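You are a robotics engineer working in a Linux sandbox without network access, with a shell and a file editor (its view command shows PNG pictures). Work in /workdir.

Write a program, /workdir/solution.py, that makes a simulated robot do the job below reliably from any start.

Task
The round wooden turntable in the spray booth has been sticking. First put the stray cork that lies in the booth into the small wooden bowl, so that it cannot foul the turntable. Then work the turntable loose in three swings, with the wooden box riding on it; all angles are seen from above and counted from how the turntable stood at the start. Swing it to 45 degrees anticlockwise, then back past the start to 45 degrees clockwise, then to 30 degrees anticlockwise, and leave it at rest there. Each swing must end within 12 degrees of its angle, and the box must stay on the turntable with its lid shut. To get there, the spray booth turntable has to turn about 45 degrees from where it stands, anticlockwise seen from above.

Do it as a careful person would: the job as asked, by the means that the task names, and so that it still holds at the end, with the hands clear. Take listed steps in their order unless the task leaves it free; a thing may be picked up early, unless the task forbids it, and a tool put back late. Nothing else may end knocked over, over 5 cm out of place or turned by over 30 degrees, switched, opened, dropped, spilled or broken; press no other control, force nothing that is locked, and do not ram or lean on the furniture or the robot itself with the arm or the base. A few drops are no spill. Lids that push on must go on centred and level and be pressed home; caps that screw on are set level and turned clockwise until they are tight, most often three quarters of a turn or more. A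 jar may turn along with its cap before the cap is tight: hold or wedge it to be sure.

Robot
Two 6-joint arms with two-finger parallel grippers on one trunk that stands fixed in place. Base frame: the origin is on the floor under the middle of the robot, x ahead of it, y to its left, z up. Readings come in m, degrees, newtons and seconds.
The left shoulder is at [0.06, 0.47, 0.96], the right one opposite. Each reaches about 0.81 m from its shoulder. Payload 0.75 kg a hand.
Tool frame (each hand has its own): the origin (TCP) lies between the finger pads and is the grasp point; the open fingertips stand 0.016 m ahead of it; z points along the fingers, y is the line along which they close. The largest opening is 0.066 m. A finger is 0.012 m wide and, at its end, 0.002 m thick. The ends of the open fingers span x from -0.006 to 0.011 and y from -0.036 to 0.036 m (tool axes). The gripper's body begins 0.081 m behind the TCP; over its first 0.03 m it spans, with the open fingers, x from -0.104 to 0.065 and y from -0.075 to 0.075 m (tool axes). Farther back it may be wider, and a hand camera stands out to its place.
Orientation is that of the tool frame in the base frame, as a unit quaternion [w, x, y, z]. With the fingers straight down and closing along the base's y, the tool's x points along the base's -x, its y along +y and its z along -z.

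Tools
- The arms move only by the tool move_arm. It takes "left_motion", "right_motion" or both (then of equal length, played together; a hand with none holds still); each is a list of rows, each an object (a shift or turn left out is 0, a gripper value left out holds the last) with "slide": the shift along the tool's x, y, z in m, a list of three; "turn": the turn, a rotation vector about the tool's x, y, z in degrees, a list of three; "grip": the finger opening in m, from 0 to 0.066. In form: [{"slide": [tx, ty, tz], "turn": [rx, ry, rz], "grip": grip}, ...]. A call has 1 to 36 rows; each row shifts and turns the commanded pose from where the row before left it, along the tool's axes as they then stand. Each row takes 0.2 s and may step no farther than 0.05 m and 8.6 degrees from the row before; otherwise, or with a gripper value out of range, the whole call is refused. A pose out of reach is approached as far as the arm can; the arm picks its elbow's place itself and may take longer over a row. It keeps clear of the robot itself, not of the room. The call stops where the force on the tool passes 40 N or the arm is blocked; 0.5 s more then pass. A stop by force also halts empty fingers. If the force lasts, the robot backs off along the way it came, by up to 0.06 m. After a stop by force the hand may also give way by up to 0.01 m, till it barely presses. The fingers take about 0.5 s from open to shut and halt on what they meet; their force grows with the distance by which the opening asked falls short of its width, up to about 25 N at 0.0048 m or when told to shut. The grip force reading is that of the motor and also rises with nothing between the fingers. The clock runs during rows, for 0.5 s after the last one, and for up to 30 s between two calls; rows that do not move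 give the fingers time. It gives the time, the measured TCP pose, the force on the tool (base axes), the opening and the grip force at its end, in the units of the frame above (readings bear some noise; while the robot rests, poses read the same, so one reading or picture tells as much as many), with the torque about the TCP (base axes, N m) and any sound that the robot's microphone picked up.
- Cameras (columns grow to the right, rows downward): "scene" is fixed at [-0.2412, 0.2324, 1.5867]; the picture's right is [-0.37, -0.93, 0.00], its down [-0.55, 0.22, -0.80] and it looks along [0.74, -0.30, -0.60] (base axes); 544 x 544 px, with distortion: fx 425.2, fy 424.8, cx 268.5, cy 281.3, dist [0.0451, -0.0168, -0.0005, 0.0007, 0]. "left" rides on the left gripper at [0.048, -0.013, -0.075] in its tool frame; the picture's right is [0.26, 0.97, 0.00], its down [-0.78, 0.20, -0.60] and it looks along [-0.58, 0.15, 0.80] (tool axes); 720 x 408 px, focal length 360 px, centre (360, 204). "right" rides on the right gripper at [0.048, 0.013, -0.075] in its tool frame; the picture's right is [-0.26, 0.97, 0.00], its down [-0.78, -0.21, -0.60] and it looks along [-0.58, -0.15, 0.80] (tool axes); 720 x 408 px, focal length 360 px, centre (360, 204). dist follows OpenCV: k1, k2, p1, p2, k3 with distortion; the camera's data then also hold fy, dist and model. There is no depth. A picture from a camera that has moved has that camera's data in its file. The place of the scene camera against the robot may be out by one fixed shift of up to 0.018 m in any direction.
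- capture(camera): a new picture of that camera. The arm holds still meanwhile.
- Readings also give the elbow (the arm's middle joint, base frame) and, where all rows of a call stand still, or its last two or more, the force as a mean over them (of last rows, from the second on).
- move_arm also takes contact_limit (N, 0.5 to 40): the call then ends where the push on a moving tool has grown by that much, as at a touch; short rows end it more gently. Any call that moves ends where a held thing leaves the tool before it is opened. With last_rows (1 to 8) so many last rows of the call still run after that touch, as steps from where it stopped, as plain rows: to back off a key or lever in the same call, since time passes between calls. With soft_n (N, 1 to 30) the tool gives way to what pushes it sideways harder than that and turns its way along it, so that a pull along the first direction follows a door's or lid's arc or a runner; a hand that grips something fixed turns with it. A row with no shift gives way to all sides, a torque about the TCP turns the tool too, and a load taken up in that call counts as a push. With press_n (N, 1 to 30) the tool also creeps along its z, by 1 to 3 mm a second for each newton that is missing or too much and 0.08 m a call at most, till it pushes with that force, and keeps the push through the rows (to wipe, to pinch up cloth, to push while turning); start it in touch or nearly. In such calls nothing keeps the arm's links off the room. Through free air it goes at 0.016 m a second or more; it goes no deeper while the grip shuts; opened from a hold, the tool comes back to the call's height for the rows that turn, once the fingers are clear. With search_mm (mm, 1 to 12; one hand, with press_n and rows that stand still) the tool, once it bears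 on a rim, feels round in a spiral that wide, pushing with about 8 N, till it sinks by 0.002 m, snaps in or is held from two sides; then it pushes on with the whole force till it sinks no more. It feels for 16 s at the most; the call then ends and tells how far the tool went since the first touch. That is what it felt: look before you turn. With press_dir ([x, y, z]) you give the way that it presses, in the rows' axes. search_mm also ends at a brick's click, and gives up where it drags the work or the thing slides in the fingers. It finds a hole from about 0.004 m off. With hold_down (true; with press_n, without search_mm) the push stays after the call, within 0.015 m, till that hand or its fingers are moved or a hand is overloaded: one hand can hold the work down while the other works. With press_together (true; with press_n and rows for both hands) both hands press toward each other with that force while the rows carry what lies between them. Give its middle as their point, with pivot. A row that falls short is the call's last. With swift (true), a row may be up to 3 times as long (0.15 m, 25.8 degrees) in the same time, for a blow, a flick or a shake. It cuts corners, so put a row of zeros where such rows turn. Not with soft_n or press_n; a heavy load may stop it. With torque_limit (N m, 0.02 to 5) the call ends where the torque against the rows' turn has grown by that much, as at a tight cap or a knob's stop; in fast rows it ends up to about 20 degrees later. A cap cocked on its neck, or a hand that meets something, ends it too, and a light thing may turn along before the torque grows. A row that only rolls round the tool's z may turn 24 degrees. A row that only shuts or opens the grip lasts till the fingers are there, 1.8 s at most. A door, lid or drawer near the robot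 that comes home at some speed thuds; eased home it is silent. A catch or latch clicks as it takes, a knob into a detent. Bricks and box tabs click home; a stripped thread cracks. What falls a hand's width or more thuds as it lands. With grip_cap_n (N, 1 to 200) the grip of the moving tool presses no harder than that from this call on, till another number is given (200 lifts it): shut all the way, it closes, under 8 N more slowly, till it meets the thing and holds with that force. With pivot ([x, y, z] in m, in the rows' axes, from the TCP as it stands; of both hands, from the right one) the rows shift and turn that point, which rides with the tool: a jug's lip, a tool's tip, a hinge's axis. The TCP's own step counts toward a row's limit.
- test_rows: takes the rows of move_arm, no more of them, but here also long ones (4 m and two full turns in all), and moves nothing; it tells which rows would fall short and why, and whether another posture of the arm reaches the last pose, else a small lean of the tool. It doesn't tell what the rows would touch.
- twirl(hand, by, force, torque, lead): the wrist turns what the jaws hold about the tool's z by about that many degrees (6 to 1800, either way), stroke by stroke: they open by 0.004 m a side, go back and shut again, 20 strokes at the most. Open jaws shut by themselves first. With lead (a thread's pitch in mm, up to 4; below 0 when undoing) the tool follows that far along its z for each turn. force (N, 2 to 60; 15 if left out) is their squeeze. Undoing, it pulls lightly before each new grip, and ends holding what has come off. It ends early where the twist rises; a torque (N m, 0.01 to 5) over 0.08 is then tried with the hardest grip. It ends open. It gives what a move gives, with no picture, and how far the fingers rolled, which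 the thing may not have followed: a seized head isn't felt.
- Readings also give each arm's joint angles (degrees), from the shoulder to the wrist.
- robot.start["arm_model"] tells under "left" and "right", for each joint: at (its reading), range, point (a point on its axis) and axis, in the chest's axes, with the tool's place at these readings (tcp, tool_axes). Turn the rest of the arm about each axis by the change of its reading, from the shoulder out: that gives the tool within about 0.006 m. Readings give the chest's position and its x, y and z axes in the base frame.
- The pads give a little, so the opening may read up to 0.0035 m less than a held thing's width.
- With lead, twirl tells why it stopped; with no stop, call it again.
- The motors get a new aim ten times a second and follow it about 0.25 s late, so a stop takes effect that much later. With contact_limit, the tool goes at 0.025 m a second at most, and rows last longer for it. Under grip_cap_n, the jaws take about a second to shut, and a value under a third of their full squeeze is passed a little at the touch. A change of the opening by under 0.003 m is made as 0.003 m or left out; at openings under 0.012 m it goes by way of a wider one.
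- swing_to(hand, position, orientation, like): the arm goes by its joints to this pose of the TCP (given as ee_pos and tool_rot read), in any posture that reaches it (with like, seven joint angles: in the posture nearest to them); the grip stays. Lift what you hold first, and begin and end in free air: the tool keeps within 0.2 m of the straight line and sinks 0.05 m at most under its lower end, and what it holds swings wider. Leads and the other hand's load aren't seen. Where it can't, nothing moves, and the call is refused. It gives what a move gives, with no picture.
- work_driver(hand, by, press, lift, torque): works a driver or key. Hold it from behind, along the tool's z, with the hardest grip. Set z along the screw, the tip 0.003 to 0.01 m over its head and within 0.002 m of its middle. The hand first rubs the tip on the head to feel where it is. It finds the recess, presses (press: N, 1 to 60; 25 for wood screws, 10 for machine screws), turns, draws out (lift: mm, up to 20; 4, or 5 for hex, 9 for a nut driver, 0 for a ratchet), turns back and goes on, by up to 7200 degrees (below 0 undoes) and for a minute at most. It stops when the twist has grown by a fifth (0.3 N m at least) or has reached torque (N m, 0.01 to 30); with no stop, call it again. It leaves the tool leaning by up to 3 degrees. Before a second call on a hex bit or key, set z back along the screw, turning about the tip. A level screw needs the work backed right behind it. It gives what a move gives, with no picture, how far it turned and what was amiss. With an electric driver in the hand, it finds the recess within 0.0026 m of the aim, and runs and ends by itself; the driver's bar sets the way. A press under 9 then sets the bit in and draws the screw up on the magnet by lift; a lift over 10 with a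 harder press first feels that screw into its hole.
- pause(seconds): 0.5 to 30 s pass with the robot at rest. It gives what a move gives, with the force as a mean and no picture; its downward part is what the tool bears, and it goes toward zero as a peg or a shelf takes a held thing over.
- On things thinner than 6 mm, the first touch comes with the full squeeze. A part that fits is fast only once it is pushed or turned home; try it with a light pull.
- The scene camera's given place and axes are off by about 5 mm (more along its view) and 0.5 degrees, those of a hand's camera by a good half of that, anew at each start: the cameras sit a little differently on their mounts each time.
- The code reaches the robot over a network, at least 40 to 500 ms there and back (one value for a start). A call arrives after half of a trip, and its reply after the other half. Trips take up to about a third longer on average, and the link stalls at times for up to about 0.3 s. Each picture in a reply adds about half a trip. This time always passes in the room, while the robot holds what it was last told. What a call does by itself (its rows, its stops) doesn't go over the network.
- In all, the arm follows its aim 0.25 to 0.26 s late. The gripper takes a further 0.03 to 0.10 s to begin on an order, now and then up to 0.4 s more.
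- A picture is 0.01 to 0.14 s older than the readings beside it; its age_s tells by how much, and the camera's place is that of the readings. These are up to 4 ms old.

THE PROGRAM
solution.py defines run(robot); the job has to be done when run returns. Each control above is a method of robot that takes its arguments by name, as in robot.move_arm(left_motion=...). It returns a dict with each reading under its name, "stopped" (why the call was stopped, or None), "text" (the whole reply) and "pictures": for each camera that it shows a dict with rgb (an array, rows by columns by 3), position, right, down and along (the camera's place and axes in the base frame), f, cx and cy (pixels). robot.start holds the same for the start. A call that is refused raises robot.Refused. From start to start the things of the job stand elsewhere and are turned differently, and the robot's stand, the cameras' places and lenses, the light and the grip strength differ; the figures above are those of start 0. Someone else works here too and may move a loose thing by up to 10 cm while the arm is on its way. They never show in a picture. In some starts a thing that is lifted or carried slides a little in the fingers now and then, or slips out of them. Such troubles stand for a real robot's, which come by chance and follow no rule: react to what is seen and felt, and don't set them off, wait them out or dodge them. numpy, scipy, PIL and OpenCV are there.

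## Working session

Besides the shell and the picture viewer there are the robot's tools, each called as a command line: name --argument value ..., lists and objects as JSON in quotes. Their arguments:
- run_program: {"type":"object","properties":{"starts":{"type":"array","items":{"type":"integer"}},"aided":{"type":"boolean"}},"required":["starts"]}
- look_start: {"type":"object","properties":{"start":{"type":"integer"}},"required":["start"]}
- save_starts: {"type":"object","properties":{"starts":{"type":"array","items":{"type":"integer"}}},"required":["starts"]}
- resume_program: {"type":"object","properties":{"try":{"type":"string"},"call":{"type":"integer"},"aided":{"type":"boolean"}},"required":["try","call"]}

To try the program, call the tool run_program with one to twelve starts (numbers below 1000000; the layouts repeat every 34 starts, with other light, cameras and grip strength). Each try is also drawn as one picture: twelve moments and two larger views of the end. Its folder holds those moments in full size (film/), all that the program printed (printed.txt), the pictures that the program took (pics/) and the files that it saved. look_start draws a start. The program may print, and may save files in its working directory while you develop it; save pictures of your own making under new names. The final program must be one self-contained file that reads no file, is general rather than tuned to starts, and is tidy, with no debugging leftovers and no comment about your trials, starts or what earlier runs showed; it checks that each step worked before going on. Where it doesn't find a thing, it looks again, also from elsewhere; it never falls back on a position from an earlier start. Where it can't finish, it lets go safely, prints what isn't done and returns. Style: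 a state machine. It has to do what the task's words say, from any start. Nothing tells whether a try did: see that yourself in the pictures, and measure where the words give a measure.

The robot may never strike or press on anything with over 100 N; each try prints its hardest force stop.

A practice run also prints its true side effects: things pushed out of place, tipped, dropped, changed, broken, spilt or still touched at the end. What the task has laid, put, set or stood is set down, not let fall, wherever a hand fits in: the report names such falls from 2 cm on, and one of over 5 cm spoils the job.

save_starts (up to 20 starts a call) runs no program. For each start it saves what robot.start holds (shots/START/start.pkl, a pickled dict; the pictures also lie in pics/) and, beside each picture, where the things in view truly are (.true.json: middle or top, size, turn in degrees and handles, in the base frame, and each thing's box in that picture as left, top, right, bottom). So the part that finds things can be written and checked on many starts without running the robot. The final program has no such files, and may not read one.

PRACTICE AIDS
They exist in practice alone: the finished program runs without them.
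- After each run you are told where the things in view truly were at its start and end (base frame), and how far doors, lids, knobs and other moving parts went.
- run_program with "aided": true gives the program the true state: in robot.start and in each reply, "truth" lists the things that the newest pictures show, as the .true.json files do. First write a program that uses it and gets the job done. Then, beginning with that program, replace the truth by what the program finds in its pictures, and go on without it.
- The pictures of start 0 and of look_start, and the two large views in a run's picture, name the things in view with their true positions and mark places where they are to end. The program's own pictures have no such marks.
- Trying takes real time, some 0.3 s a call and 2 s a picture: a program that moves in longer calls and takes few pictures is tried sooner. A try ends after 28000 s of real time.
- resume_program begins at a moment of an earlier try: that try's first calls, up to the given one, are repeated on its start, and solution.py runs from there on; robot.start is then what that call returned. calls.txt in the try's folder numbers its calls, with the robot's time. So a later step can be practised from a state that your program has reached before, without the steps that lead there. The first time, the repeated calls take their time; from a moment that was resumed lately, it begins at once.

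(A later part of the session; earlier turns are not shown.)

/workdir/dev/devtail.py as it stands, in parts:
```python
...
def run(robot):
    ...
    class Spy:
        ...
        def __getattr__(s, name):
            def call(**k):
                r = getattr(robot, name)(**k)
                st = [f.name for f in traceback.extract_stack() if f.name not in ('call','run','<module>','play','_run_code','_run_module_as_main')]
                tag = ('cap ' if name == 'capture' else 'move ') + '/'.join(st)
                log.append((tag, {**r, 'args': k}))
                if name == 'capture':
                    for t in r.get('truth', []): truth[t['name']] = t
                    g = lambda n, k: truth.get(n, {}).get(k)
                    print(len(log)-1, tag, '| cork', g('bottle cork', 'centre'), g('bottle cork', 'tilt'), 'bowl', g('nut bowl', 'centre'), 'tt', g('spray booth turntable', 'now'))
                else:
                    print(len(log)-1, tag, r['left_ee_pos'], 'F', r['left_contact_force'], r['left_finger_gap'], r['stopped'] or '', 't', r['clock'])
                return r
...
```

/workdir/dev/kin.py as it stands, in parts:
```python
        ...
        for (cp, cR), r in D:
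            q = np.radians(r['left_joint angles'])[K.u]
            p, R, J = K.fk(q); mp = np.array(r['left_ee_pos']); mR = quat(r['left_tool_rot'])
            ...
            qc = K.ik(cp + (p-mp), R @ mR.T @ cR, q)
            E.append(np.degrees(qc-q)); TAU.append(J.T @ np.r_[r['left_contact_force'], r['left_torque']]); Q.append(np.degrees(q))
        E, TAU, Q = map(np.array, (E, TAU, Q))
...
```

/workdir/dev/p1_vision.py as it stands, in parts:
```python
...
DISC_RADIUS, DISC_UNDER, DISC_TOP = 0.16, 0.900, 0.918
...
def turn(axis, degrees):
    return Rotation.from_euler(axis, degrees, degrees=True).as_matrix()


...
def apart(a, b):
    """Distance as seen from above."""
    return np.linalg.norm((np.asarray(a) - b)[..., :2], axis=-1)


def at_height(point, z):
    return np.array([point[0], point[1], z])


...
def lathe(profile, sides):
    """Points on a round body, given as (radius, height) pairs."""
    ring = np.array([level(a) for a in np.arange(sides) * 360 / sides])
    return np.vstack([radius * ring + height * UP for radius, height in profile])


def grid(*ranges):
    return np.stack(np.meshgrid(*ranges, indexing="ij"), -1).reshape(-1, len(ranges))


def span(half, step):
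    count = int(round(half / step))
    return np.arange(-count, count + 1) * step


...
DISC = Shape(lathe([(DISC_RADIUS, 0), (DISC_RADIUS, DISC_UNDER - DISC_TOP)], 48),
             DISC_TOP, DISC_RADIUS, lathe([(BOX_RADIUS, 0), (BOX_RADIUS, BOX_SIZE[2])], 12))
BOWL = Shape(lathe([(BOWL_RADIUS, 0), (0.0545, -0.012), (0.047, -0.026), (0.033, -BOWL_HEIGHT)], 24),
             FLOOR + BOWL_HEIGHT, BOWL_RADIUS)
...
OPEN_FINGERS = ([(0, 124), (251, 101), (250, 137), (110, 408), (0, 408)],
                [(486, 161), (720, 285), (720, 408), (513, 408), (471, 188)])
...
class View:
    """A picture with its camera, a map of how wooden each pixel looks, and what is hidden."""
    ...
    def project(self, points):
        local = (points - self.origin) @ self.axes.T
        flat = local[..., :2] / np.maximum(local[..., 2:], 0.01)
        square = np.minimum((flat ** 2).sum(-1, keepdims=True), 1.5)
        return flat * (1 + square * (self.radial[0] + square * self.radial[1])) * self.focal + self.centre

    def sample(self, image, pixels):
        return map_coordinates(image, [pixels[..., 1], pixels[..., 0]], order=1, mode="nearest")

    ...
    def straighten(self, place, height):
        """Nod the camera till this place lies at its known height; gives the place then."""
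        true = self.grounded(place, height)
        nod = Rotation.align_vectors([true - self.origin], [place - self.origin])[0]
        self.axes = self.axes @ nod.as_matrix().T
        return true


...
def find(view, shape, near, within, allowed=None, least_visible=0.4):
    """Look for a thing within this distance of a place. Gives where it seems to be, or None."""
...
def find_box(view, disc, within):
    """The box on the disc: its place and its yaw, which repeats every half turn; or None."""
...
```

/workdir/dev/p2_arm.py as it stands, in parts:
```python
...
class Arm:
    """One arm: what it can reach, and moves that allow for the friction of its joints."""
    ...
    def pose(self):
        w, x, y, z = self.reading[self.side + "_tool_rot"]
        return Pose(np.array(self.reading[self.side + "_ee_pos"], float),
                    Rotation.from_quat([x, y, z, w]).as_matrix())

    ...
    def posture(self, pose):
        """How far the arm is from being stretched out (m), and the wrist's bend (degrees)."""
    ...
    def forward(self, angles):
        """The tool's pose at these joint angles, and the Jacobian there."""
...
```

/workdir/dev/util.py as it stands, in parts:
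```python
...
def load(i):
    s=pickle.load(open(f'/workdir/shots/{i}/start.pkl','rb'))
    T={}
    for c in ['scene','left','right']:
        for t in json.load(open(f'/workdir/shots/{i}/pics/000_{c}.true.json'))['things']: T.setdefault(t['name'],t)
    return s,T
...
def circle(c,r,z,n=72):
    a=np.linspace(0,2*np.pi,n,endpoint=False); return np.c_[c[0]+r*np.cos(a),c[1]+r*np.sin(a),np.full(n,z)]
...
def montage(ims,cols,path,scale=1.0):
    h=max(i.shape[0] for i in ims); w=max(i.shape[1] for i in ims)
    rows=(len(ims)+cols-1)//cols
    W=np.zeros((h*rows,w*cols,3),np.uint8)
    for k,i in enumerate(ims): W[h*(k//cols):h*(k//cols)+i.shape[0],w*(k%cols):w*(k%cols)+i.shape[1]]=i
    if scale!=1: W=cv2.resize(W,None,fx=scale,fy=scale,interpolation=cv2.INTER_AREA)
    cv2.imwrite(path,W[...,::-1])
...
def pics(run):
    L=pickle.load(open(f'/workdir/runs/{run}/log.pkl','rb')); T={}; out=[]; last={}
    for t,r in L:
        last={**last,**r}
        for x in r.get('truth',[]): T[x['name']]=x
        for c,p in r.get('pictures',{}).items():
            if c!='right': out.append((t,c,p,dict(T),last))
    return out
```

```bash
cd /workdir/runs/008_start11; cut -c1-170 trace.txt | sed -n 10,45p; cd ../008_start14;  cut -c1-170 trace.txt | sed -n 52,75p; cd /workdir/dev; python3 - <<'E'
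from util import *
s,T=load(0)
for k in ('keepsake box','keepsake box lid','spray booth turntable'): print(T[k])
E
```

```text
10 move centre_disc/see_box/look_at/travel/rise/settle/move [0.449, 0.1983, 1.0538] F [-13.8, 9.2, -7.6] 0.066  t 13.2
11 move centre_disc/see_box/look_at/travel/move [0.3687, 0.3524, 1.1947] F [0.2, 0.0, -7.9] 0.066  t 15.7
12 cap centre_disc/see_box/look_at/look | cork [0.623, -0.019, 0.887] 0 bowl [0.461, -0.068, 0.891] tt 0.0
13 move find_bowl/survey/travel/move [0.2817, 0.2834, 1.1693] F [9.8, -8.2, 8.3] 0.066  t 17.6
14 cap find_bowl/survey/look | cork [0.623, -0.019, 0.887] 0 bowl [0.461, -0.068, 0.891] tt 0.0
15 move find_bowl/see_bowl/look_at/travel/move [0.3799, 0.0381, 1.0032] F [-9.9, 14.1, -4.9] 0.066  t 21.1
16 cap find_bowl/see_bowl/look_at/look | cork [0.623, -0.019, 0.887] 0 bowl [0.461, -0.068, 0.891] tt 0.0
17 move find_cork/survey/travel/move [0.2818, 0.2848, 1.1747] F [0.0, 0.1, -8.3] 0.066  t 24.5
18 cap find_cork/survey/look | cork [0.623, -0.019, 0.887] 0 bowl [0.461, -0.068, 0.891] tt 0.0
19 move find_cork/see_cork/look_at/travel/move [0.5363, 0.061, 0.9779] F [-20.5, 16.4, -6.9] 0.066  t 28.3
20 cap find_cork/see_cork/look_at/look | cork [0.623, -0.019, 0.887] 0 bowl [0.461, -0.068, 0.891] tt 0.0
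21 move take_cork/travel_low/settle/move [0.5763, 0.0434, 0.9245] F [2.7, -1.7, 6.3] 0.066  t 31.1
22 cap take_cork/look | cork [0.623, -0.019, 0.887] 0 bowl [0.461, -0.068, 0.891] tt 0.0
23 move take_cork/travel_low/settle/move [0.592, 0.011, 0.9147] F [-16.3, 16.4, -0.4] 0.066  t 32.7
24 cap take_cork/look | cork [0.623, -0.019, 0.887] 0 bowl [0.461, -0.068, 0.891] tt 0.0
25 move take_cork/settle/move [0.6134, -0.0102, 0.9021] F [21.6, -19.0, 3.7] 0.0656 stopped in row 5 (left hand): the force on the tool passed its limit at 40 N (the read
'take_cork' was stopped: stopped in row 5 (left hand): the force on the tool passed its limit at 40 N (the readings are from after the stop); the commanded pose is now th
26 move recover [0.6134, -0.0101, 0.9022] F [19.9, -18.5, 2.3] 0.0656  t 35.9
27 move take_cork/travel_low/settle/move [0.5776, 0.0467, 0.9207] F [17.1, -14.1, -1.8] 0.066  t 37.8
28 move take_cork/travel_low/settle/move [0.5752, 0.0443, 0.9244] F [4.7, -3.8, -6.5] 0.066  t 38.8
29 cap take_cork/look | cork [0.623, -0.019, 0.887] 0 bowl [0.461, -0.068, 0.891] tt 0.0
30 move take_cork/travel_low/settle/move [0.5919, 0.0137, 0.9214] F [-17.9, 16.1, -1.3] 0.066  t 40.4
31 move take_cork/travel_low/settle/move [0.5932, 0.0122, 0.915] F [-16.2, 13.1, -0.2] 0.066  t 41.5
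32 cap take_cork/look | cork [0.623, -0.019, 0.887] 0 bowl [0.461, -0.068, 0.891] tt 0.0
33 move take_cork/settle/move [0.6093, -0.0048, 0.9019] F [20.2, -17.9, 2.0] 0.0656 stopped in row 5 (left hand): the force on the tool passed its limit at 40 N (the read
'take_cork' was stopped: stopped in row 5 (left hand): the force on the tool passed its limit at 40 N (the readings are from after the stop); the commanded pose is now th
34 move recover [0.6093, -0.0047, 0.902] F [15.4, -14.2, 1.3] 0.0656  t 44.6
35 move take_cork/travel_low/settle/move [0.5767, 0.0466, 0.9219] F [16.8, -15.6, -2.2] 0.066  t 46.4
36 cap take_cork/look | cork [0.623, -0.019, 0.887] 0 bowl [0.461, -0.068, 0.891] tt 0.0
37 move take_cork/travel_low/settle/move [0.5895, 0.0135, 0.9184] F [-17.8, 16.3, 0.0] 0.066  t 48.0
38 cap take_cork/look | cork [0.623, -0.019, 0.887] 0 bowl [0.461, -0.068, 0.891] tt 0.0
39 move take_cork/settle/move [0.6139, -0.009, 0.9022] F [-6.2, 5.7, -1.3] 0.066 stopped in row 5 (left hand): the force on the tool passed its limit at 40 N (the reading
'take_cork' was stopped: stopped in row 5 (left hand): the force on the tool passed its limit at 40 N (the readings are from after the stop); the commanded pose is now th
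40 move recover [0.6136, -0.0089, 0.9021] F [22.3, -19.3, 2.4] 0.0656  t 51.5
41 move take_cork/travel_low/settle/move [0.5762, 0.0478, 0.9204] F [17.6, -15.5, -3.4] 0.066  t 53.3
42 move take_cork/travel_low/settle/move [0.5764, 0.0438, 0.9274] F [2.6, -3.1, -6.2] 0.066  t 54.3
50 move swing/travel/move [0.6423, 0.3621, 1.0545] F [-22.9, 4.8, -7.0] 0.0  t 63.4
51 move swing/travel/move [0.6411, 0.3655, 0.9546] F [0.7, -0.3, 5.4] 0.0  t 65.0
52 move swing/press_along [0.6444, 0.3699, 0.9364] F [5.6, 0.1, 11.0] 0.0  t 67.9
touch [0.6444 0.3699 0.9364]
53 move swing/press_along [0.6167, 0.2688, 0.9363] F [-11.2, 7.2, 6.7] 0.0  t 70.5
54 move swing/see_box/look_at/travel/rise/settle/move [0.6167, 0.2629, 1.0461] F [-22.9, 8.6, -8.6] 0.0  t 72.1
55 move swing/see_box/look_at/travel/move [0.4576, 0.3622, 1.1931] F [2.1, -1.3, -6.6] 0.0  t 74.4
56 move swing/see_box/look_at/open_hand/grip [0.4559, 0.3636, 1.1956] F [0.4, 0.0, -8.0] 0.0655  t 75.6
57 cap swing/see_box/look_at/look | cork [0.616, 0.035, 0.894] 0 bowl [0.605, 0.041, 0.891] tt 46.7
stroke 46.914922613714054 turned 49.0 angle 49.0 BoxSighting(place=array([0.7456, 0.2867, 0.918 ]), yaw=49.0, match=0.8341898760921794)
58 move swing/grip [0.4547, 0.364, 1.1983] F [5.4, -2.4, -0.3] 0.0  t 76.9
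59 move swing/travel/move [0.6304, 0.2104, 1.045] F [-20.0, 10.6, -6.8] 0.0  t 79.1
60 move swing/travel/move [0.6355, 0.2147, 0.9524] F [2.1, -1.2, 6.2] 0.0  t 80.7
61 move swing/press_along [0.6381, 0.2122, 0.936] F [13.2, -7.5, 13.4] 0.0  t 83.6
touch [0.6381 0.2122 0.936 ]
62 move swing/press_along [0.685, 0.4076, 0.9362] F [-18.2, 5.1, 10.0] 0.0  t 88.0
63 move swing/see_box/look_at/travel/rise/settle/move [0.6879, 0.4056, 1.0335] F [-21.8, 4.1, -9.8] 0.0  t 89.6
64 move swing/see_box/look_at/travel/rise/settle/move [0.6859, 0.4072, 1.0506] F [13.4, -1.2, -1.0] 0.0  t 90.5
65 move swing/see_box/look_at/travel/move [0.4526, 0.3604, 1.1991] F [2.8, 0.0, -6.6] 0.0  t 93.3
66 move swing/see_box/look_at/open_hand/grip [0.4508, 0.3606, 1.2018] F [18.6, -5.0, 13.5] 0.066  t 94.5
67 cap swing/see_box/look_at/look | cork [0.616, 0.035, 0.894] 0 bowl [0.605, 0.041, 0.891] tt -52.4
stroke -97.39393595186988 turned -102.0 angle -53.0 BoxSighting(place=array([0.7456, 0.2877, 0.918 ]), yaw=-53.0, match=0.7808133521176945)
68 move swing/grip [0.4499, 0.3607, 1.2037] F [-3.6, 0.7, -9.4] 0.0  t 95.8
69 move swing/travel/move [0.6748, 0.3957, 1.0462] F [-21.2, 1.9, -5.8] 0.0  t 98.1
{'name': 'keepsake box', 'centre': [0.64, 0.25, 0.954], 'size': [0.13, 0.1, 0.073], 'yaw': -90.0, 'tilt': 0, 'foot_top_z': [0.918, 0.991], 'box': [101, 286, 164, 322]}
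{'name': 'keepsake box lid', 'centre': [0.638, 0.25, 0.996], 'handles': [[0.587, 0.25, 0.996]], 'moves': 'turns', 'axis': [0.0, 1.0, 0.0], 'pivot': [0.691, 0.25, 0.991], 'now': -0.0, 'shut_open': [0.0, 100.0], 'box': [96, 261, 159, 299]}
{'name': 'spray booth turntable', 'centre': [0.64, 0.25, 0.906], 'handles': [[0.49, 0.25, 0.91]], 'moves': 'turns', 'axis': [0.0, 0.0, 1.0], 'pivot': [0.64, 0.25, 0.9], 'now': 0.0, 'shut_open': [0.0, 360.0], 'box': [63, 267, 200, 357]}
```

```bash
cd /workdir/dev; cat > f1.py <<'E'
import sys,pickle; from sol import *
np.set_printoptions(precision=3,suppress=True,linewidth=200)
class R: pass
run=sys.argv[1]; a,b=int(sys.argv[2]),int(sys.argv[3])
L=pickle.load(open(f'/workdir/runs/{run}/log.pkl','rb')); r=R(); r.start=L[0][1]; arm=Arm(r,'left')
for i,(t,x) in enumerate(L):
    if not t.startswith('move') or not a<=i<=b: continue
    arm.reading=x; q=np.radians(x['left_joint angles'])[arm.joints]
    P,J=arm.forward(q); w=np.r_[x['left_contact_force'],x['left_torque']]
    lean=np.degrees(np.arccos(-arm.pose.rotation[2,2]))
    print(i,t[5:25].ljust(20),arm.pose.position,'lean %.0f spare %.3f'%(lean,arm.posture(arm.pose)[0]),'|F| %.0f'%np.linalg.norm(w[:3]),'tau',(J.T@w).round(2),'q',np.degrees(q).round(1))
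    if x['stopped']: print('   ',x['text'][:400].replace('\n',' '))
E
python3 f1.py 008_start11 19 34; python3 f1.py 007_start0 34 47
```

```text
19 find_cork/see_cork/l [0.536 0.061 0.978] lean 23 spare 0.019 |F| 27 tau [ 0.54  3.89  6.68 -0.17  5.38 -0.01] q [ 38.9  44.4  40.2   5.7  72.9 -13.6]
21 take_cork/travel_low [0.576 0.043 0.924] lean 50 spare 0.081 |F| 7 tau [-0.27 -4.04 -3.18 -0.02 -1.08 -0.02] q [ 39.1  39.   71.1   4.1  19.9 -49.9]
23 take_cork/travel_low [0.592 0.011 0.915] lean 50 spare 0.050 |F| 23 tau [-1.23  1.    4.61 -0.14  2.69  0.  ] q [ 40.8  47.   58.1  -0.1  25.  -45. ]
25 take_cork/settle/mov [ 0.613 -0.01   0.902] lean 51 spare 0.025 |F| 29 tau [ 0.19 -3.94 -6.33  0.05 -3.75 -0.01] q [ 40.8  55.8  44.1   0.9  29.  -45.9]
    clock: 34.9 left_ee_pos: [0.6134, -0.0102, 0.9021] left_tool_rot: [0.431, 0.617, 0.659, 0.013] left_contact_force: [21.6, -19.0, 3.7] left_torque: [0.27, 0.34, -0.04] left_finger_gap: 0.0656 left_grip_force: 0.1 left_joint angles: [40.8, 55.8, 0.0, 44.1, 0.9, 29.0, -45.9] left_elbow: [0.273, 0.2861, 1.0792] right_ee_pos: [0.3713, -0.6545, 1.0958] right_tool_rot: [-0.002, 0.001, 1.0, -0.001] right_
26 recover              [ 0.613 -0.01   0.902] lean 51 spare 0.025 |F| 27 tau [ 0.66 -2.91 -5.5   0.12 -3.41  0.02] q [ 40.8  55.8  44.2   0.9  28.9 -45.9]
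27 take_cork/travel_low [0.578 0.047 0.921] lean 49 spare 0.081 |F| 22 tau [ 0.09  0.73 -4.02  0.07 -2.21  0.02] q [ 38.9  39.2  71.1   3.7  20.4 -50.1]
28 take_cork/travel_low [0.575 0.044 0.924] lean 50 spare 0.081 |F| 9 tau [-0.01  4.38  1.67 -0.06  0.46 -0.04] q [ 39.1  38.8  71.3   4.3  20.4 -50.5]
30 take_cork/travel_low [0.592 0.014 0.921] lean 50 spare 0.052 |F| 24 tau [-0.41  1.52  5.18  0.01  2.94  0.05] q [ 40.6  45.9  59.1   0.2  24.5 -45.3]
31 take_cork/travel_low [0.593 0.012 0.915] lean 50 spare 0.051 |F| 21 tau [ 0.4   0.93  4.24 -0.04  2.54 -0.05] q [ 40.6  46.9  58.4   0.3  24.5 -45.3]
33 take_cork/settle/mov [ 0.609 -0.005  0.902] lean 51 spare 0.030 |F| 27 tau [ 0.21 -2.71 -5.61  0.05 -3.41  0.02] q [ 40.8  54.   47.5   0.4  28.  -45.2]
    clock: 43.5 left_ee_pos: [0.6093, -0.0048, 0.9019] left_tool_rot: [0.427, 0.615, 0.663, 0.013] left_contact_force: [20.2, -17.9, 2.0] left_torque: [0.21, 0.25, 0.02] left_finger_gap: 0.0656 left_grip_force: 0.1 left_joint angles: [40.8, 54.0, 0.0, 47.5, 0.4, 28.0, -45.2] left_elbow: [0.2699, 0.2888, 1.0878] right_ee_pos: [0.3713, -0.6546, 1.0958] right_tool_rot: [-0.002, 0.001, 1.0, -0.001] right_
34 recover              [ 0.609 -0.005  0.902] lean 51 spare 0.030 |F| 21 tau [ 0.41 -2.05 -4.38  0.07 -2.76  0.04] q [ 40.8  53.9  47.5   0.4  28.  -45.2]
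34 carry_cork/carry_to/ [0.542 0.045 0.957] lean 24 spare 0.017 |F| 33 tau [-0.23  3.86  7.33 -0.2   6.13 -0.06] q [41.4 47.5 38.6  0.1 69.7 -0.2]
36 set_down_cork/settle [ 0.583 -0.008  0.963] lean 43 spare 0.016 |F| 32 tau [ 0.09  2.3   6.01 -0.07  5.37 -0.07] q [42.5 51.4 37.2 -0.3 47.9  0.1]
37 set_down_cork/settle [ 0.582 -0.009  0.922] lean 42 spare 0.022 |F| 10 tau [ 0.07 -4.51 -3.62 -0.09 -1.47 -0.08] q [42.6 52.7 42.1  0.  42.8  0.2]
38 set_down_cork/settle [ 0.586 -0.005  0.908] lean 43 spare 0.024 |F| 9 tau [-0.03 -4.66 -3.74 -0.03 -1.52 -0.03] q [42.2 53.1 44.1 -0.4 40.2  0.4]
39 set_down_cork/settle [ 0.579 -0.009  0.903] lean 42 spare 0.025 |F| 25 tau [ 0.28 -2.16 -4.97 -0.05 -3.5  -0.07] q [42.8 53.2 44.5 -0.3 40.6  0.8]
40 set_down_cork/settle [ 0.586 -0.008  0.914] lean 43 spare 0.024 |F| 13 tau [0.01 4.58 4.39 0.1  2.23 0.07] q [42.4 53.1 43.3 -0.5 40.1  0.2]
41 set_down_cork/settle [ 0.58  -0.007  0.903] lean 42 spare 0.026 |F| 35 tau [-0.09 -2.39 -6.88 -0.16 -5.21 -0.12] q [42.6 53.1 44.8 -0.2 40.3  0.4]
42 set_down_cork/grip   [ 0.579 -0.008  0.902] lean 42 spare 0.026 |F| 29 tau [ 0.37 -1.42 -5.55 -0.03 -4.59 -0.06] q [42.6 53.  45.   0.3 40.3  0.4]
43 set_down_cork/settle [ 0.579 -0.009  0.937] lean 41 spare 0.018 |F| 9 tau [-0.44  5.86  3.89 -0.04  1.29  0.01] q [42.7 52.6 39.  -0.1 47.1  0.5]
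44 check_cork/see_bowl/ [ 0.58  -0.008  0.952] lean 43 spare 0.020 |F| 26 tau [0.62 1.91 4.85 0.2  3.84 0.03] q [42.7 50.7 40.3 -0.3 46.1  0.5]
    clock: 65.6 left_ee_pos: [0.5795, -0.008, 0.9523] left_tool_rot: [0.342, 0.336, 0.868, -0.132] left_contact_force: [-19.6, 16.9, -2.9] left_torque: [-0.28, -0.2, -0.02] left_finger_gap: 0.0385 left_grip_force: 0.0 left_joint angles: [42.7, 50.7, 0.0, 40.3, -0.3, 46.1, 0.5] left_elbow: [0.258, 0.287, 1.1038] right_ee_pos: [0.3005, -0.4703, 1.1577] right_tool_rot: [-0.004, -0.001, 1.0, 0.002] right_
45 recover              [ 0.579 -0.008  0.952] lean 43 spare 0.019 |F| 28 tau [-0.06  2.19  5.38 -0.13  4.3  -0.08] q [42.7 50.8 40.2 -0.2 46.1  0.5]
46 check_cork/see_bowl/ [ 0.581 -0.01   1.037] lean 50 spare 0.014 |F| 10 tau [-0.14  6.61  4.29 -0.01  1.38  0.01] q [42.7 46.2 36.2 -0.2 47.5  0.5]
47 check_cork/see_bowl/ [ 0.581 -0.008  1.052] lean 52 spare 0.016 |F| 16 tau [ 0.38  3.31 -0.18 -0.03 -1.74 -0.08] q [42.5 44.5 37.3  0.3 46.4  0.1]
```

View /workdir/runs/008_start11/film.png

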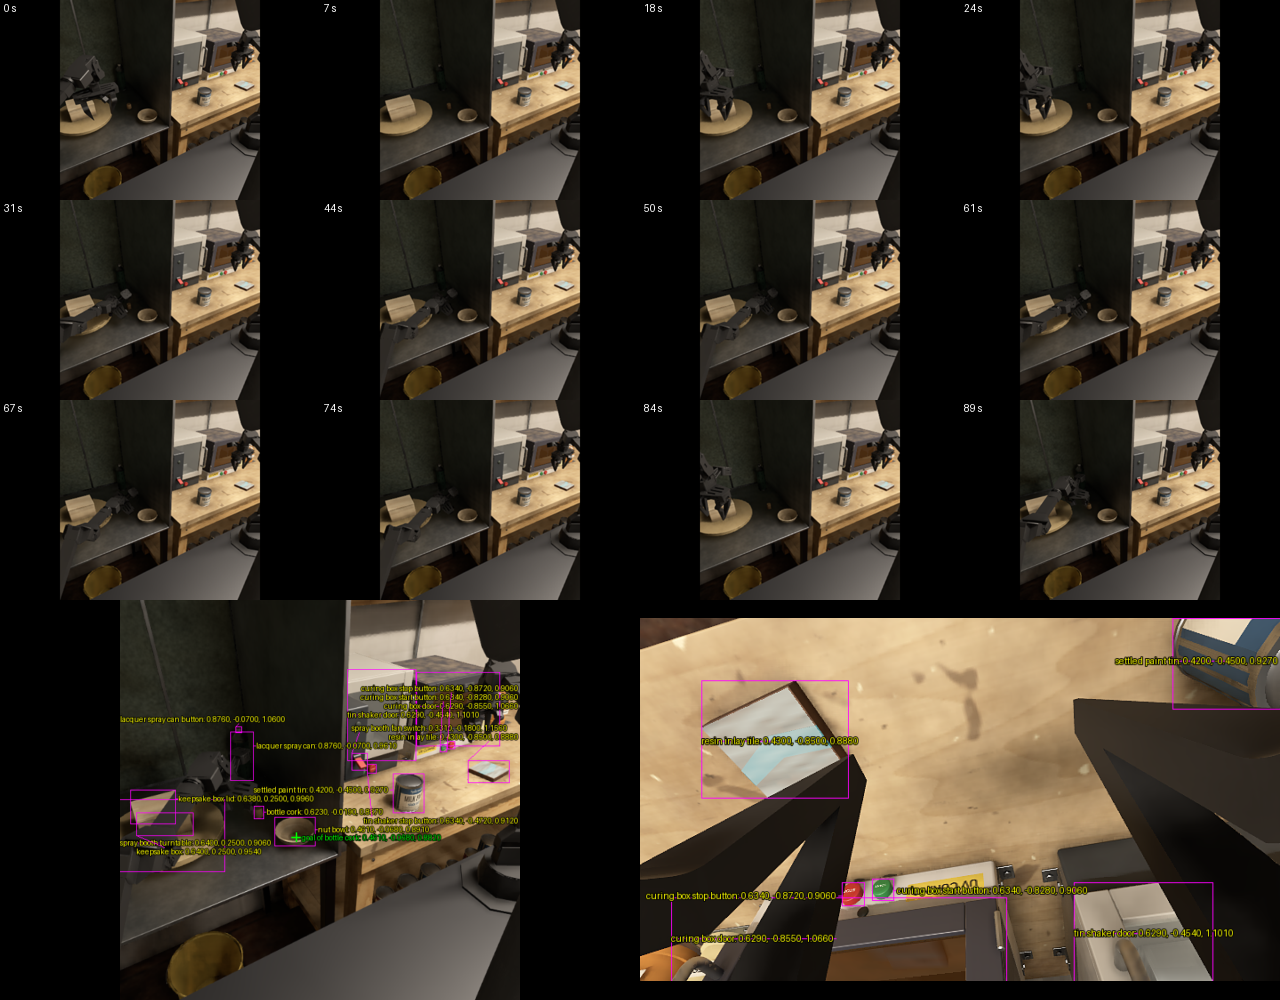

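```bash
cd /workdir/dev; cat > v2.py <<'E'
import sys; from util import *; from sol import *
ims=[]
for run in sys.argv[2:]:
  for t,c,p,T,last in pics(run):
    if sys.argv[1] not in t: continue
    im=(255*(p['rgb']/255.)**0.7).astype(np.uint8)
    ims.append(im)
montage(ims,3,'/workdir/pics/a.png',0.85)
E
python3 v2.py check_cork 007_start0 007_start2 008_start19 008_start14 008_start5; grep -h "cap " ../runs/008_start5/trace.txt | cut -c1-140 | sed -n 5,18p
```

```text
14 cap find_bowl/survey/look | cork [0.375, 0.027, 0.887] 0 bowl [0.607, -0.007, 0.891] tt 0.0
16 cap find_bowl/see_bowl/look_at/look | cork [0.375, 0.027, 0.887] 0 bowl [0.607, -0.007, 0.891] tt 0.0
18 cap find_bowl/see_bowl/look_at/look | cork [0.375, 0.027, 0.887] 0 bowl [0.607, -0.007, 0.891] tt 0.0
20 cap find_cork/survey/look | cork [0.375, 0.027, 0.887] 0 bowl [0.607, -0.007, 0.891] tt 0.0
22 cap find_cork/see_cork/look_at/look | cork [0.375, 0.027, 0.887] 0 bowl [0.607, -0.007, 0.891] tt 0.0
24 cap find_cork/see_cork/look_at/look | cork [0.375, 0.027, 0.887] 0 bowl [0.607, -0.007, 0.891] tt 0.0
27 cap take_cork/look | cork [0.455, 0.051, 0.887] 0 bowl [0.607, -0.007, 0.891] tt 0.0
31 cap take_cork/see_cork/look_at/look | cork [0.455, 0.051, 0.887] 0 bowl [0.607, -0.007, 0.891] tt 0.0
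33 cap take_cork/look | cork [0.455, 0.051, 0.887] 0 bowl [0.607, -0.007, 0.891] tt 0.0
35 cap take_cork/look | cork [0.455, 0.051, 0.887] 0 bowl [0.607, -0.007, 0.891] tt 0.0
40 cap carry_cork/look_holding/look | cork [0.564, 0.053, 0.96] 5 bowl [0.607, -0.007, 0.891] tt 0.0
50 cap check_cork/see_bowl/look_at/look | cork [0.616, -0.007, 0.894] 0 bowl [0.607, -0.007, 0.891] tt 0.0
60 cap swing/see_box/look_at/look | cork [0.616, -0.007, 0.894] 0 bowl [0.607, -0.007, 0.891] tt 43.8
69 cap swing/see_box/look_at/look | cork [0.616, -0.007, 0.894] 0 bowl [0.607, -0.007, 0.891] tt 48.1
```

View /workdir/pics/a.png

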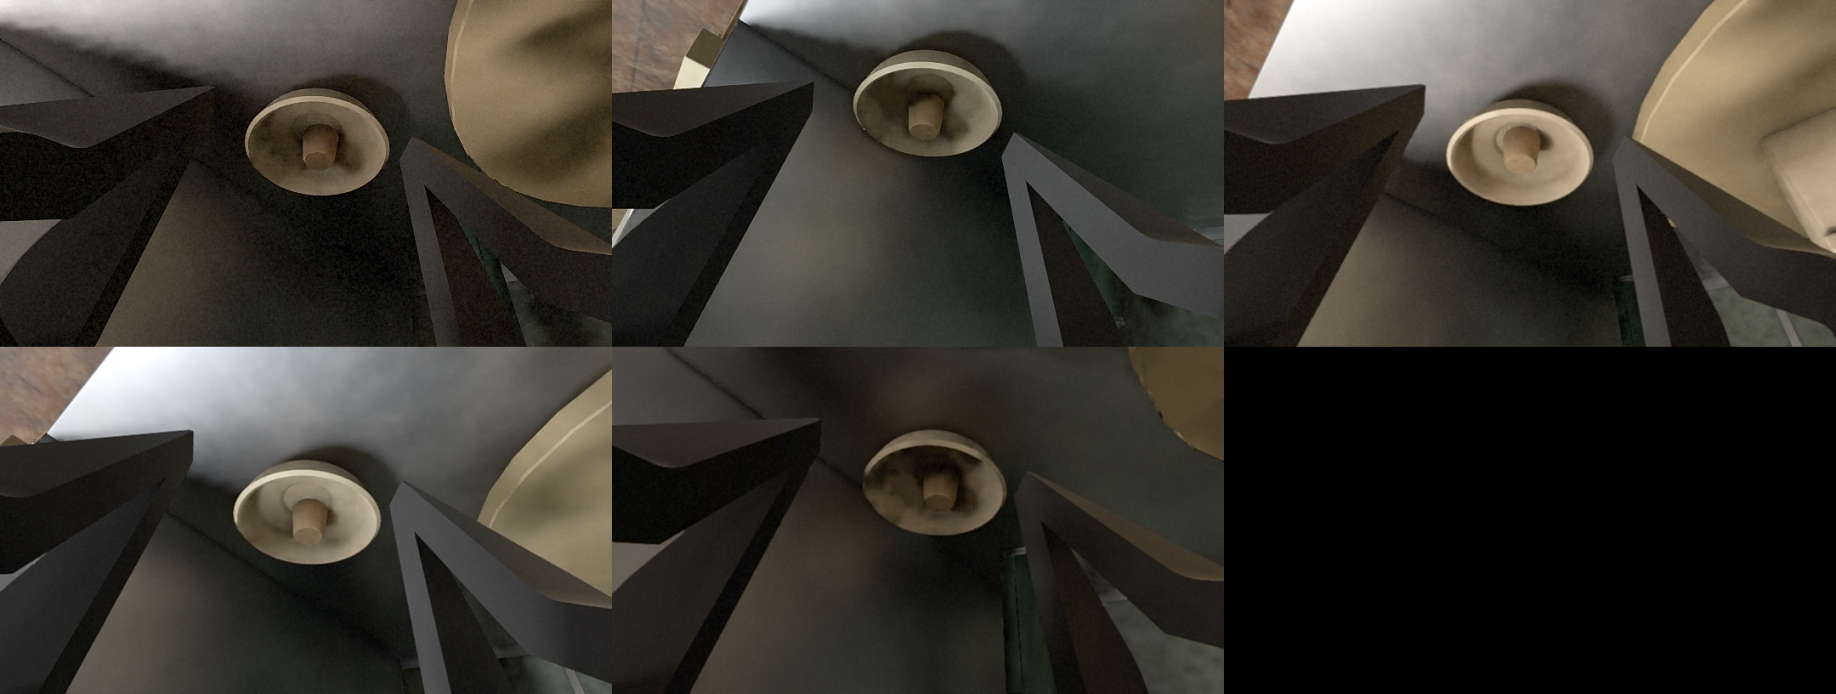

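```bash
cd /workdir/dev; cat > c1.py <<'E'
import sys,glob,os; from util import *; from sol import *
def score(v,rgb,bowl):
    rgb=cv2.GaussianBlur(rgb.astype(np.float32),(0,0),2.5); r,g,b=np.moveaxis(rgb,2,0)
    out=[]
    spots=grid(span(0.028,0.004),span(0.028,0.004),[0]); spots=spots[apart(spots,np.zeros(3))<0.03]+bowl+(0,0,-0.013)
    core=lathe([(0.0,0),(0.005,0),(0.01,0),(0.008,0.008),(0.008,-0.008)],8)
    for m in (np.log((r+8)/(g+8)),np.log((r+8)/(b+8)),np.log((r+8)**2/(g+8)/(b+8))):
        rim=np.median(v.sample(m,v.project(lathe([(0.053,0),(0.047,-0.005)],32)+bowl)))
        s=np.percentile(v.sample(m,v.project(spots[:,None]+core)),25,axis=1)
        out.append(s.max()-rim)
    return np.round(out,3)
for run in sorted(glob.glob('/workdir/runs/*/log.pkl')):
  run=run.split('/')[-2]
  if run<'007': continue
  for t,c,p,T,last in pics(run):
    if 'see_bowl' not in t: continue
    v=View(p,OPEN_FINGERS); b=np.array(T['nut bowl']['centre'])
    s=find(v,BOWL,b,0.06,least_visible=0.35)
    print(run,'IN ' if apart(T['bottle cork']['centre'],b)<0.05 else 'out',score(v,p['rgb'],s.place),(s.place-at_height(b,BOWL.height)).round(3))
E
python3 c1.py
```

```text
007_start0 out [0.102 0.267 0.374] [ 0.011  0.004 -0.004]
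007_start0 IN  [0.157 0.32  0.478] [ 0.008  0.005 -0.003]
007_start2 out [0.092 0.278 0.371] [-0.002 -0.007  0.005]
007_start2 IN  [0.141 0.33  0.48 ] [-0.002 -0.006  0.005]
008_start11 out [0.109 0.307 0.422] [-0.003  0.006 -0.008]
008_start14 out [0.06  0.174 0.23 ] [-0.     0.002 -0.   ]
008_start14 IN  [0.139 0.325 0.455] [-0.001  0.001 -0.   ]
008_start19 out [0.026 0.064 0.091] [-0.002 -0.008 -0.003]
008_start19 IN  [0.162 0.373 0.537] [-0.    -0.01  -0.002]
008_start5 out [0.077 0.154 0.229] [0.009 0.006 0.001]
008_start5 out [0.096 0.16  0.218] [0.004 0.006 0.002]
008_start5 IN  [0.099 0.223 0.309] [0.004 0.006 0.002]
```

```bash
cd /workdir/dev; cat > v1b.py <<'E'
import sys; from util import *; from sol import *
ims=[]
for run in sys.argv[1:]:
  for t,c,p,T,last in [x for x in pics(run) if 'see_box' in x[0]][:3]:
    v=View(p,OPEN_FINGERS); tt=T['spray booth turntable']; d=at_height(tt['pivot'],DISC_TOP)
    s=find(v,DISC,d,0.06,least_visible=0.3); pl=v.straighten(s.place,DISC_TOP); b=find_box(v,pl,0.021)
    im=(255*(p['rgb']/255.)**0.7).astype(np.uint8)
    k=3; im=cv2.resize(im,None,fx=k,fy=k,interpolation=cv2.INTER_CUBIC)
    body=grid([-.5,.5],[-.5,.5],[0,1])*[0.1,0.13,0.073]; lid=grid([-.5,.5],[-.5,.5],[1])*[0.1,0.13,0.083]
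    C=v.project(np.vstack([body,lid])@turn('z',tt['now']).T+pl)
    for q in C: cv2.circle(im,tuple((((q+.5)*k-.5)*16).astype(int).tolist()),30,(0,255,0),-1,cv2.LINE_AA,4)
    c=(C.mean(0)*k).astype(int)
    ims.append(im[c[1]-270:c[1]+270,c[0]-300:c[0]+300])
montage(ims,3,'/workdir/pics/a.png')
E
python3 v1b.py 008_start5 008_start14
```

```text
(no output)
```

View /workdir/pics/a.png

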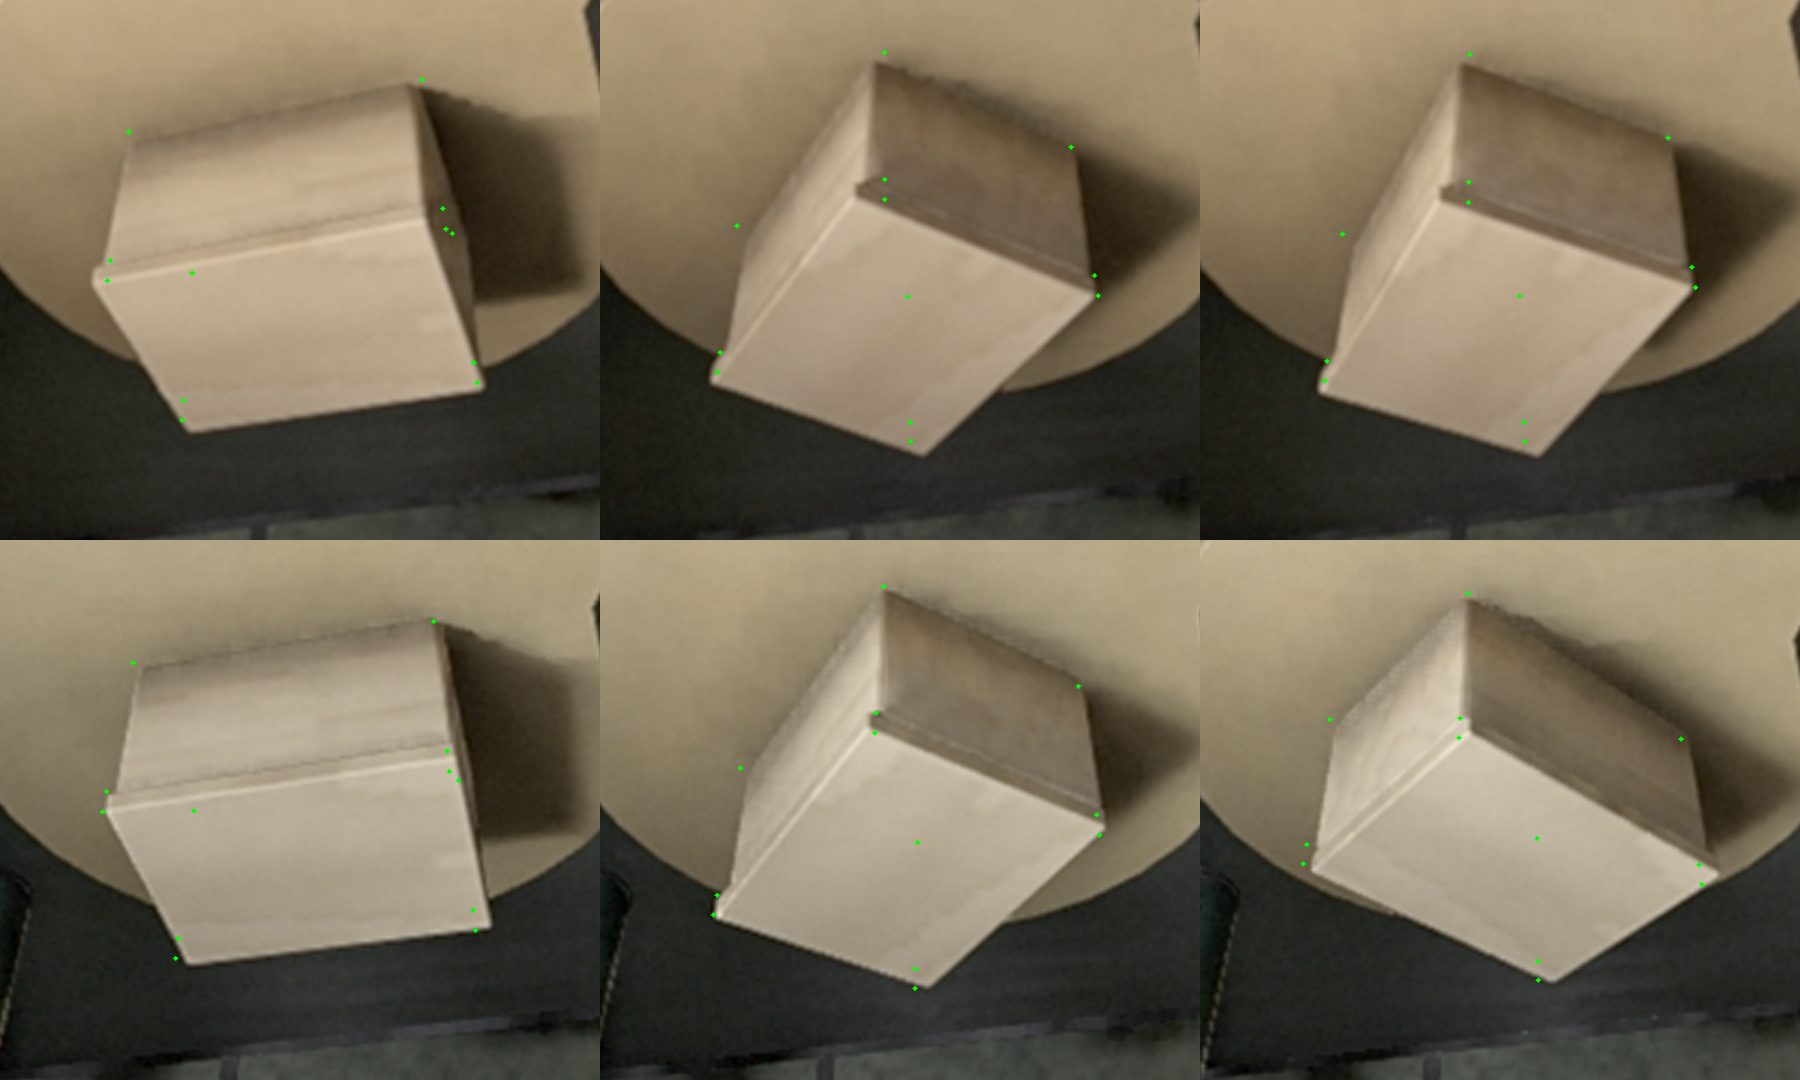

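```bash
cd /workdir/dev; cat > c1.py <<'E'
import sys,glob,os; from util import *; from sol import *
ims=[]
def score(v,rgb0,bowl):
    rgb=cv2.GaussianBlur(rgb0.astype(np.float32),(0,0),2.0); r,g,b=np.moveaxis(rgb,2,0)
    cast=np.median(rgb[v.wood<0.03]/ (rgb[v.wood<0.03].mean(1,keepdims=True)+1e-3),axis=0)
    r,g,b=np.moveaxis(rgb/cast,2,0)
    spots=grid(span(0.028,0.004),span(0.028,0.004),[0]); spots=spots[apart(spots,np.zeros(3))<0.03]+bowl+(0,0,-0.013)
    core=lathe([(0.0,0),(0.005,0),(0.01,0),(0.008,0.008),(0.008,-0.008)],8)
    out=[]
    hue=(r-g)/(np.maximum(r-b,0)+5)
    inner=v.project(lathe([(0.053,0),(0.047,-0.005),(0.04,-0.015),(0.03,-0.025)],32)+bowl)
    # residual of r-g after regression on g, b
    A=lambda px: np.stack([v.sample(g,px),v.sample(g,px)-v.sample(b,px),np.ones(px.shape[:-1])],-1)
    w=np.linalg.lstsq(A(inner),v.sample(r,inner),rcond=None)[0]
    res=(r-(w[0]*g+w[1]*(g-b)+w[2]))/(r+20)
    for m in (hue,res):
        s=np.percentile(v.sample(m,v.project(spots[:,None]+core)),25,axis=1)
        out.append(s.max()-np.median(v.sample(m,inner)))
    c=v.project(bowl).astype(int); sl=np.s_[max(c[1]-80,0):c[1]+80,c[0]-100:c[0]+100]
    gr=lambda x: np.repeat(np.clip(x,0,255).astype(np.uint8)[...,None],3,2)
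    ims.append(np.vstack([(255*(rgb0[sl]/255.)**.6).astype(np.uint8),gr(hue[sl]*400),gr(res[sl]*1500+100)]))
    return np.round(out,3)
for run in sorted(glob.glob('/workdir/runs/*/log.pkl')):
  run=run.split('/')[-2]
  if run<'007': continue
  for t,c,p,T,last in pics(run):
    if 'see_bowl' not in t: continue
    v=View(p,OPEN_FINGERS); b=np.array(T['nut bowl']['centre'])
    s=find(v,BOWL,b,0.06,least_visible=0.35)
    print(run,'IN ' if apart(T['bottle cork']['centre'],b)<0.05 else 'out',score(v,p['rgb'],s.place))
montage(ims,6,'/workdir/pics/a.png',1.3)
E
python3 c1.py
```

```text
007_start0 out [0.021 0.013]
007_start0 IN  [0.077 0.043]
007_start2 out [0.018 0.011]
007_start2 IN  [0.023 0.034]
008_start11 out [0.025 0.004]
008_start14 out [0.012 0.006]
008_start14 IN  [0.068 0.022]
008_start19 out [0.011 0.002]
008_start19 IN  [0.08  0.032]
008_start5 out [0.013 0.018]
008_start5 out [0.035 0.025]
008_start5 IN  [0.066 0.031]
```

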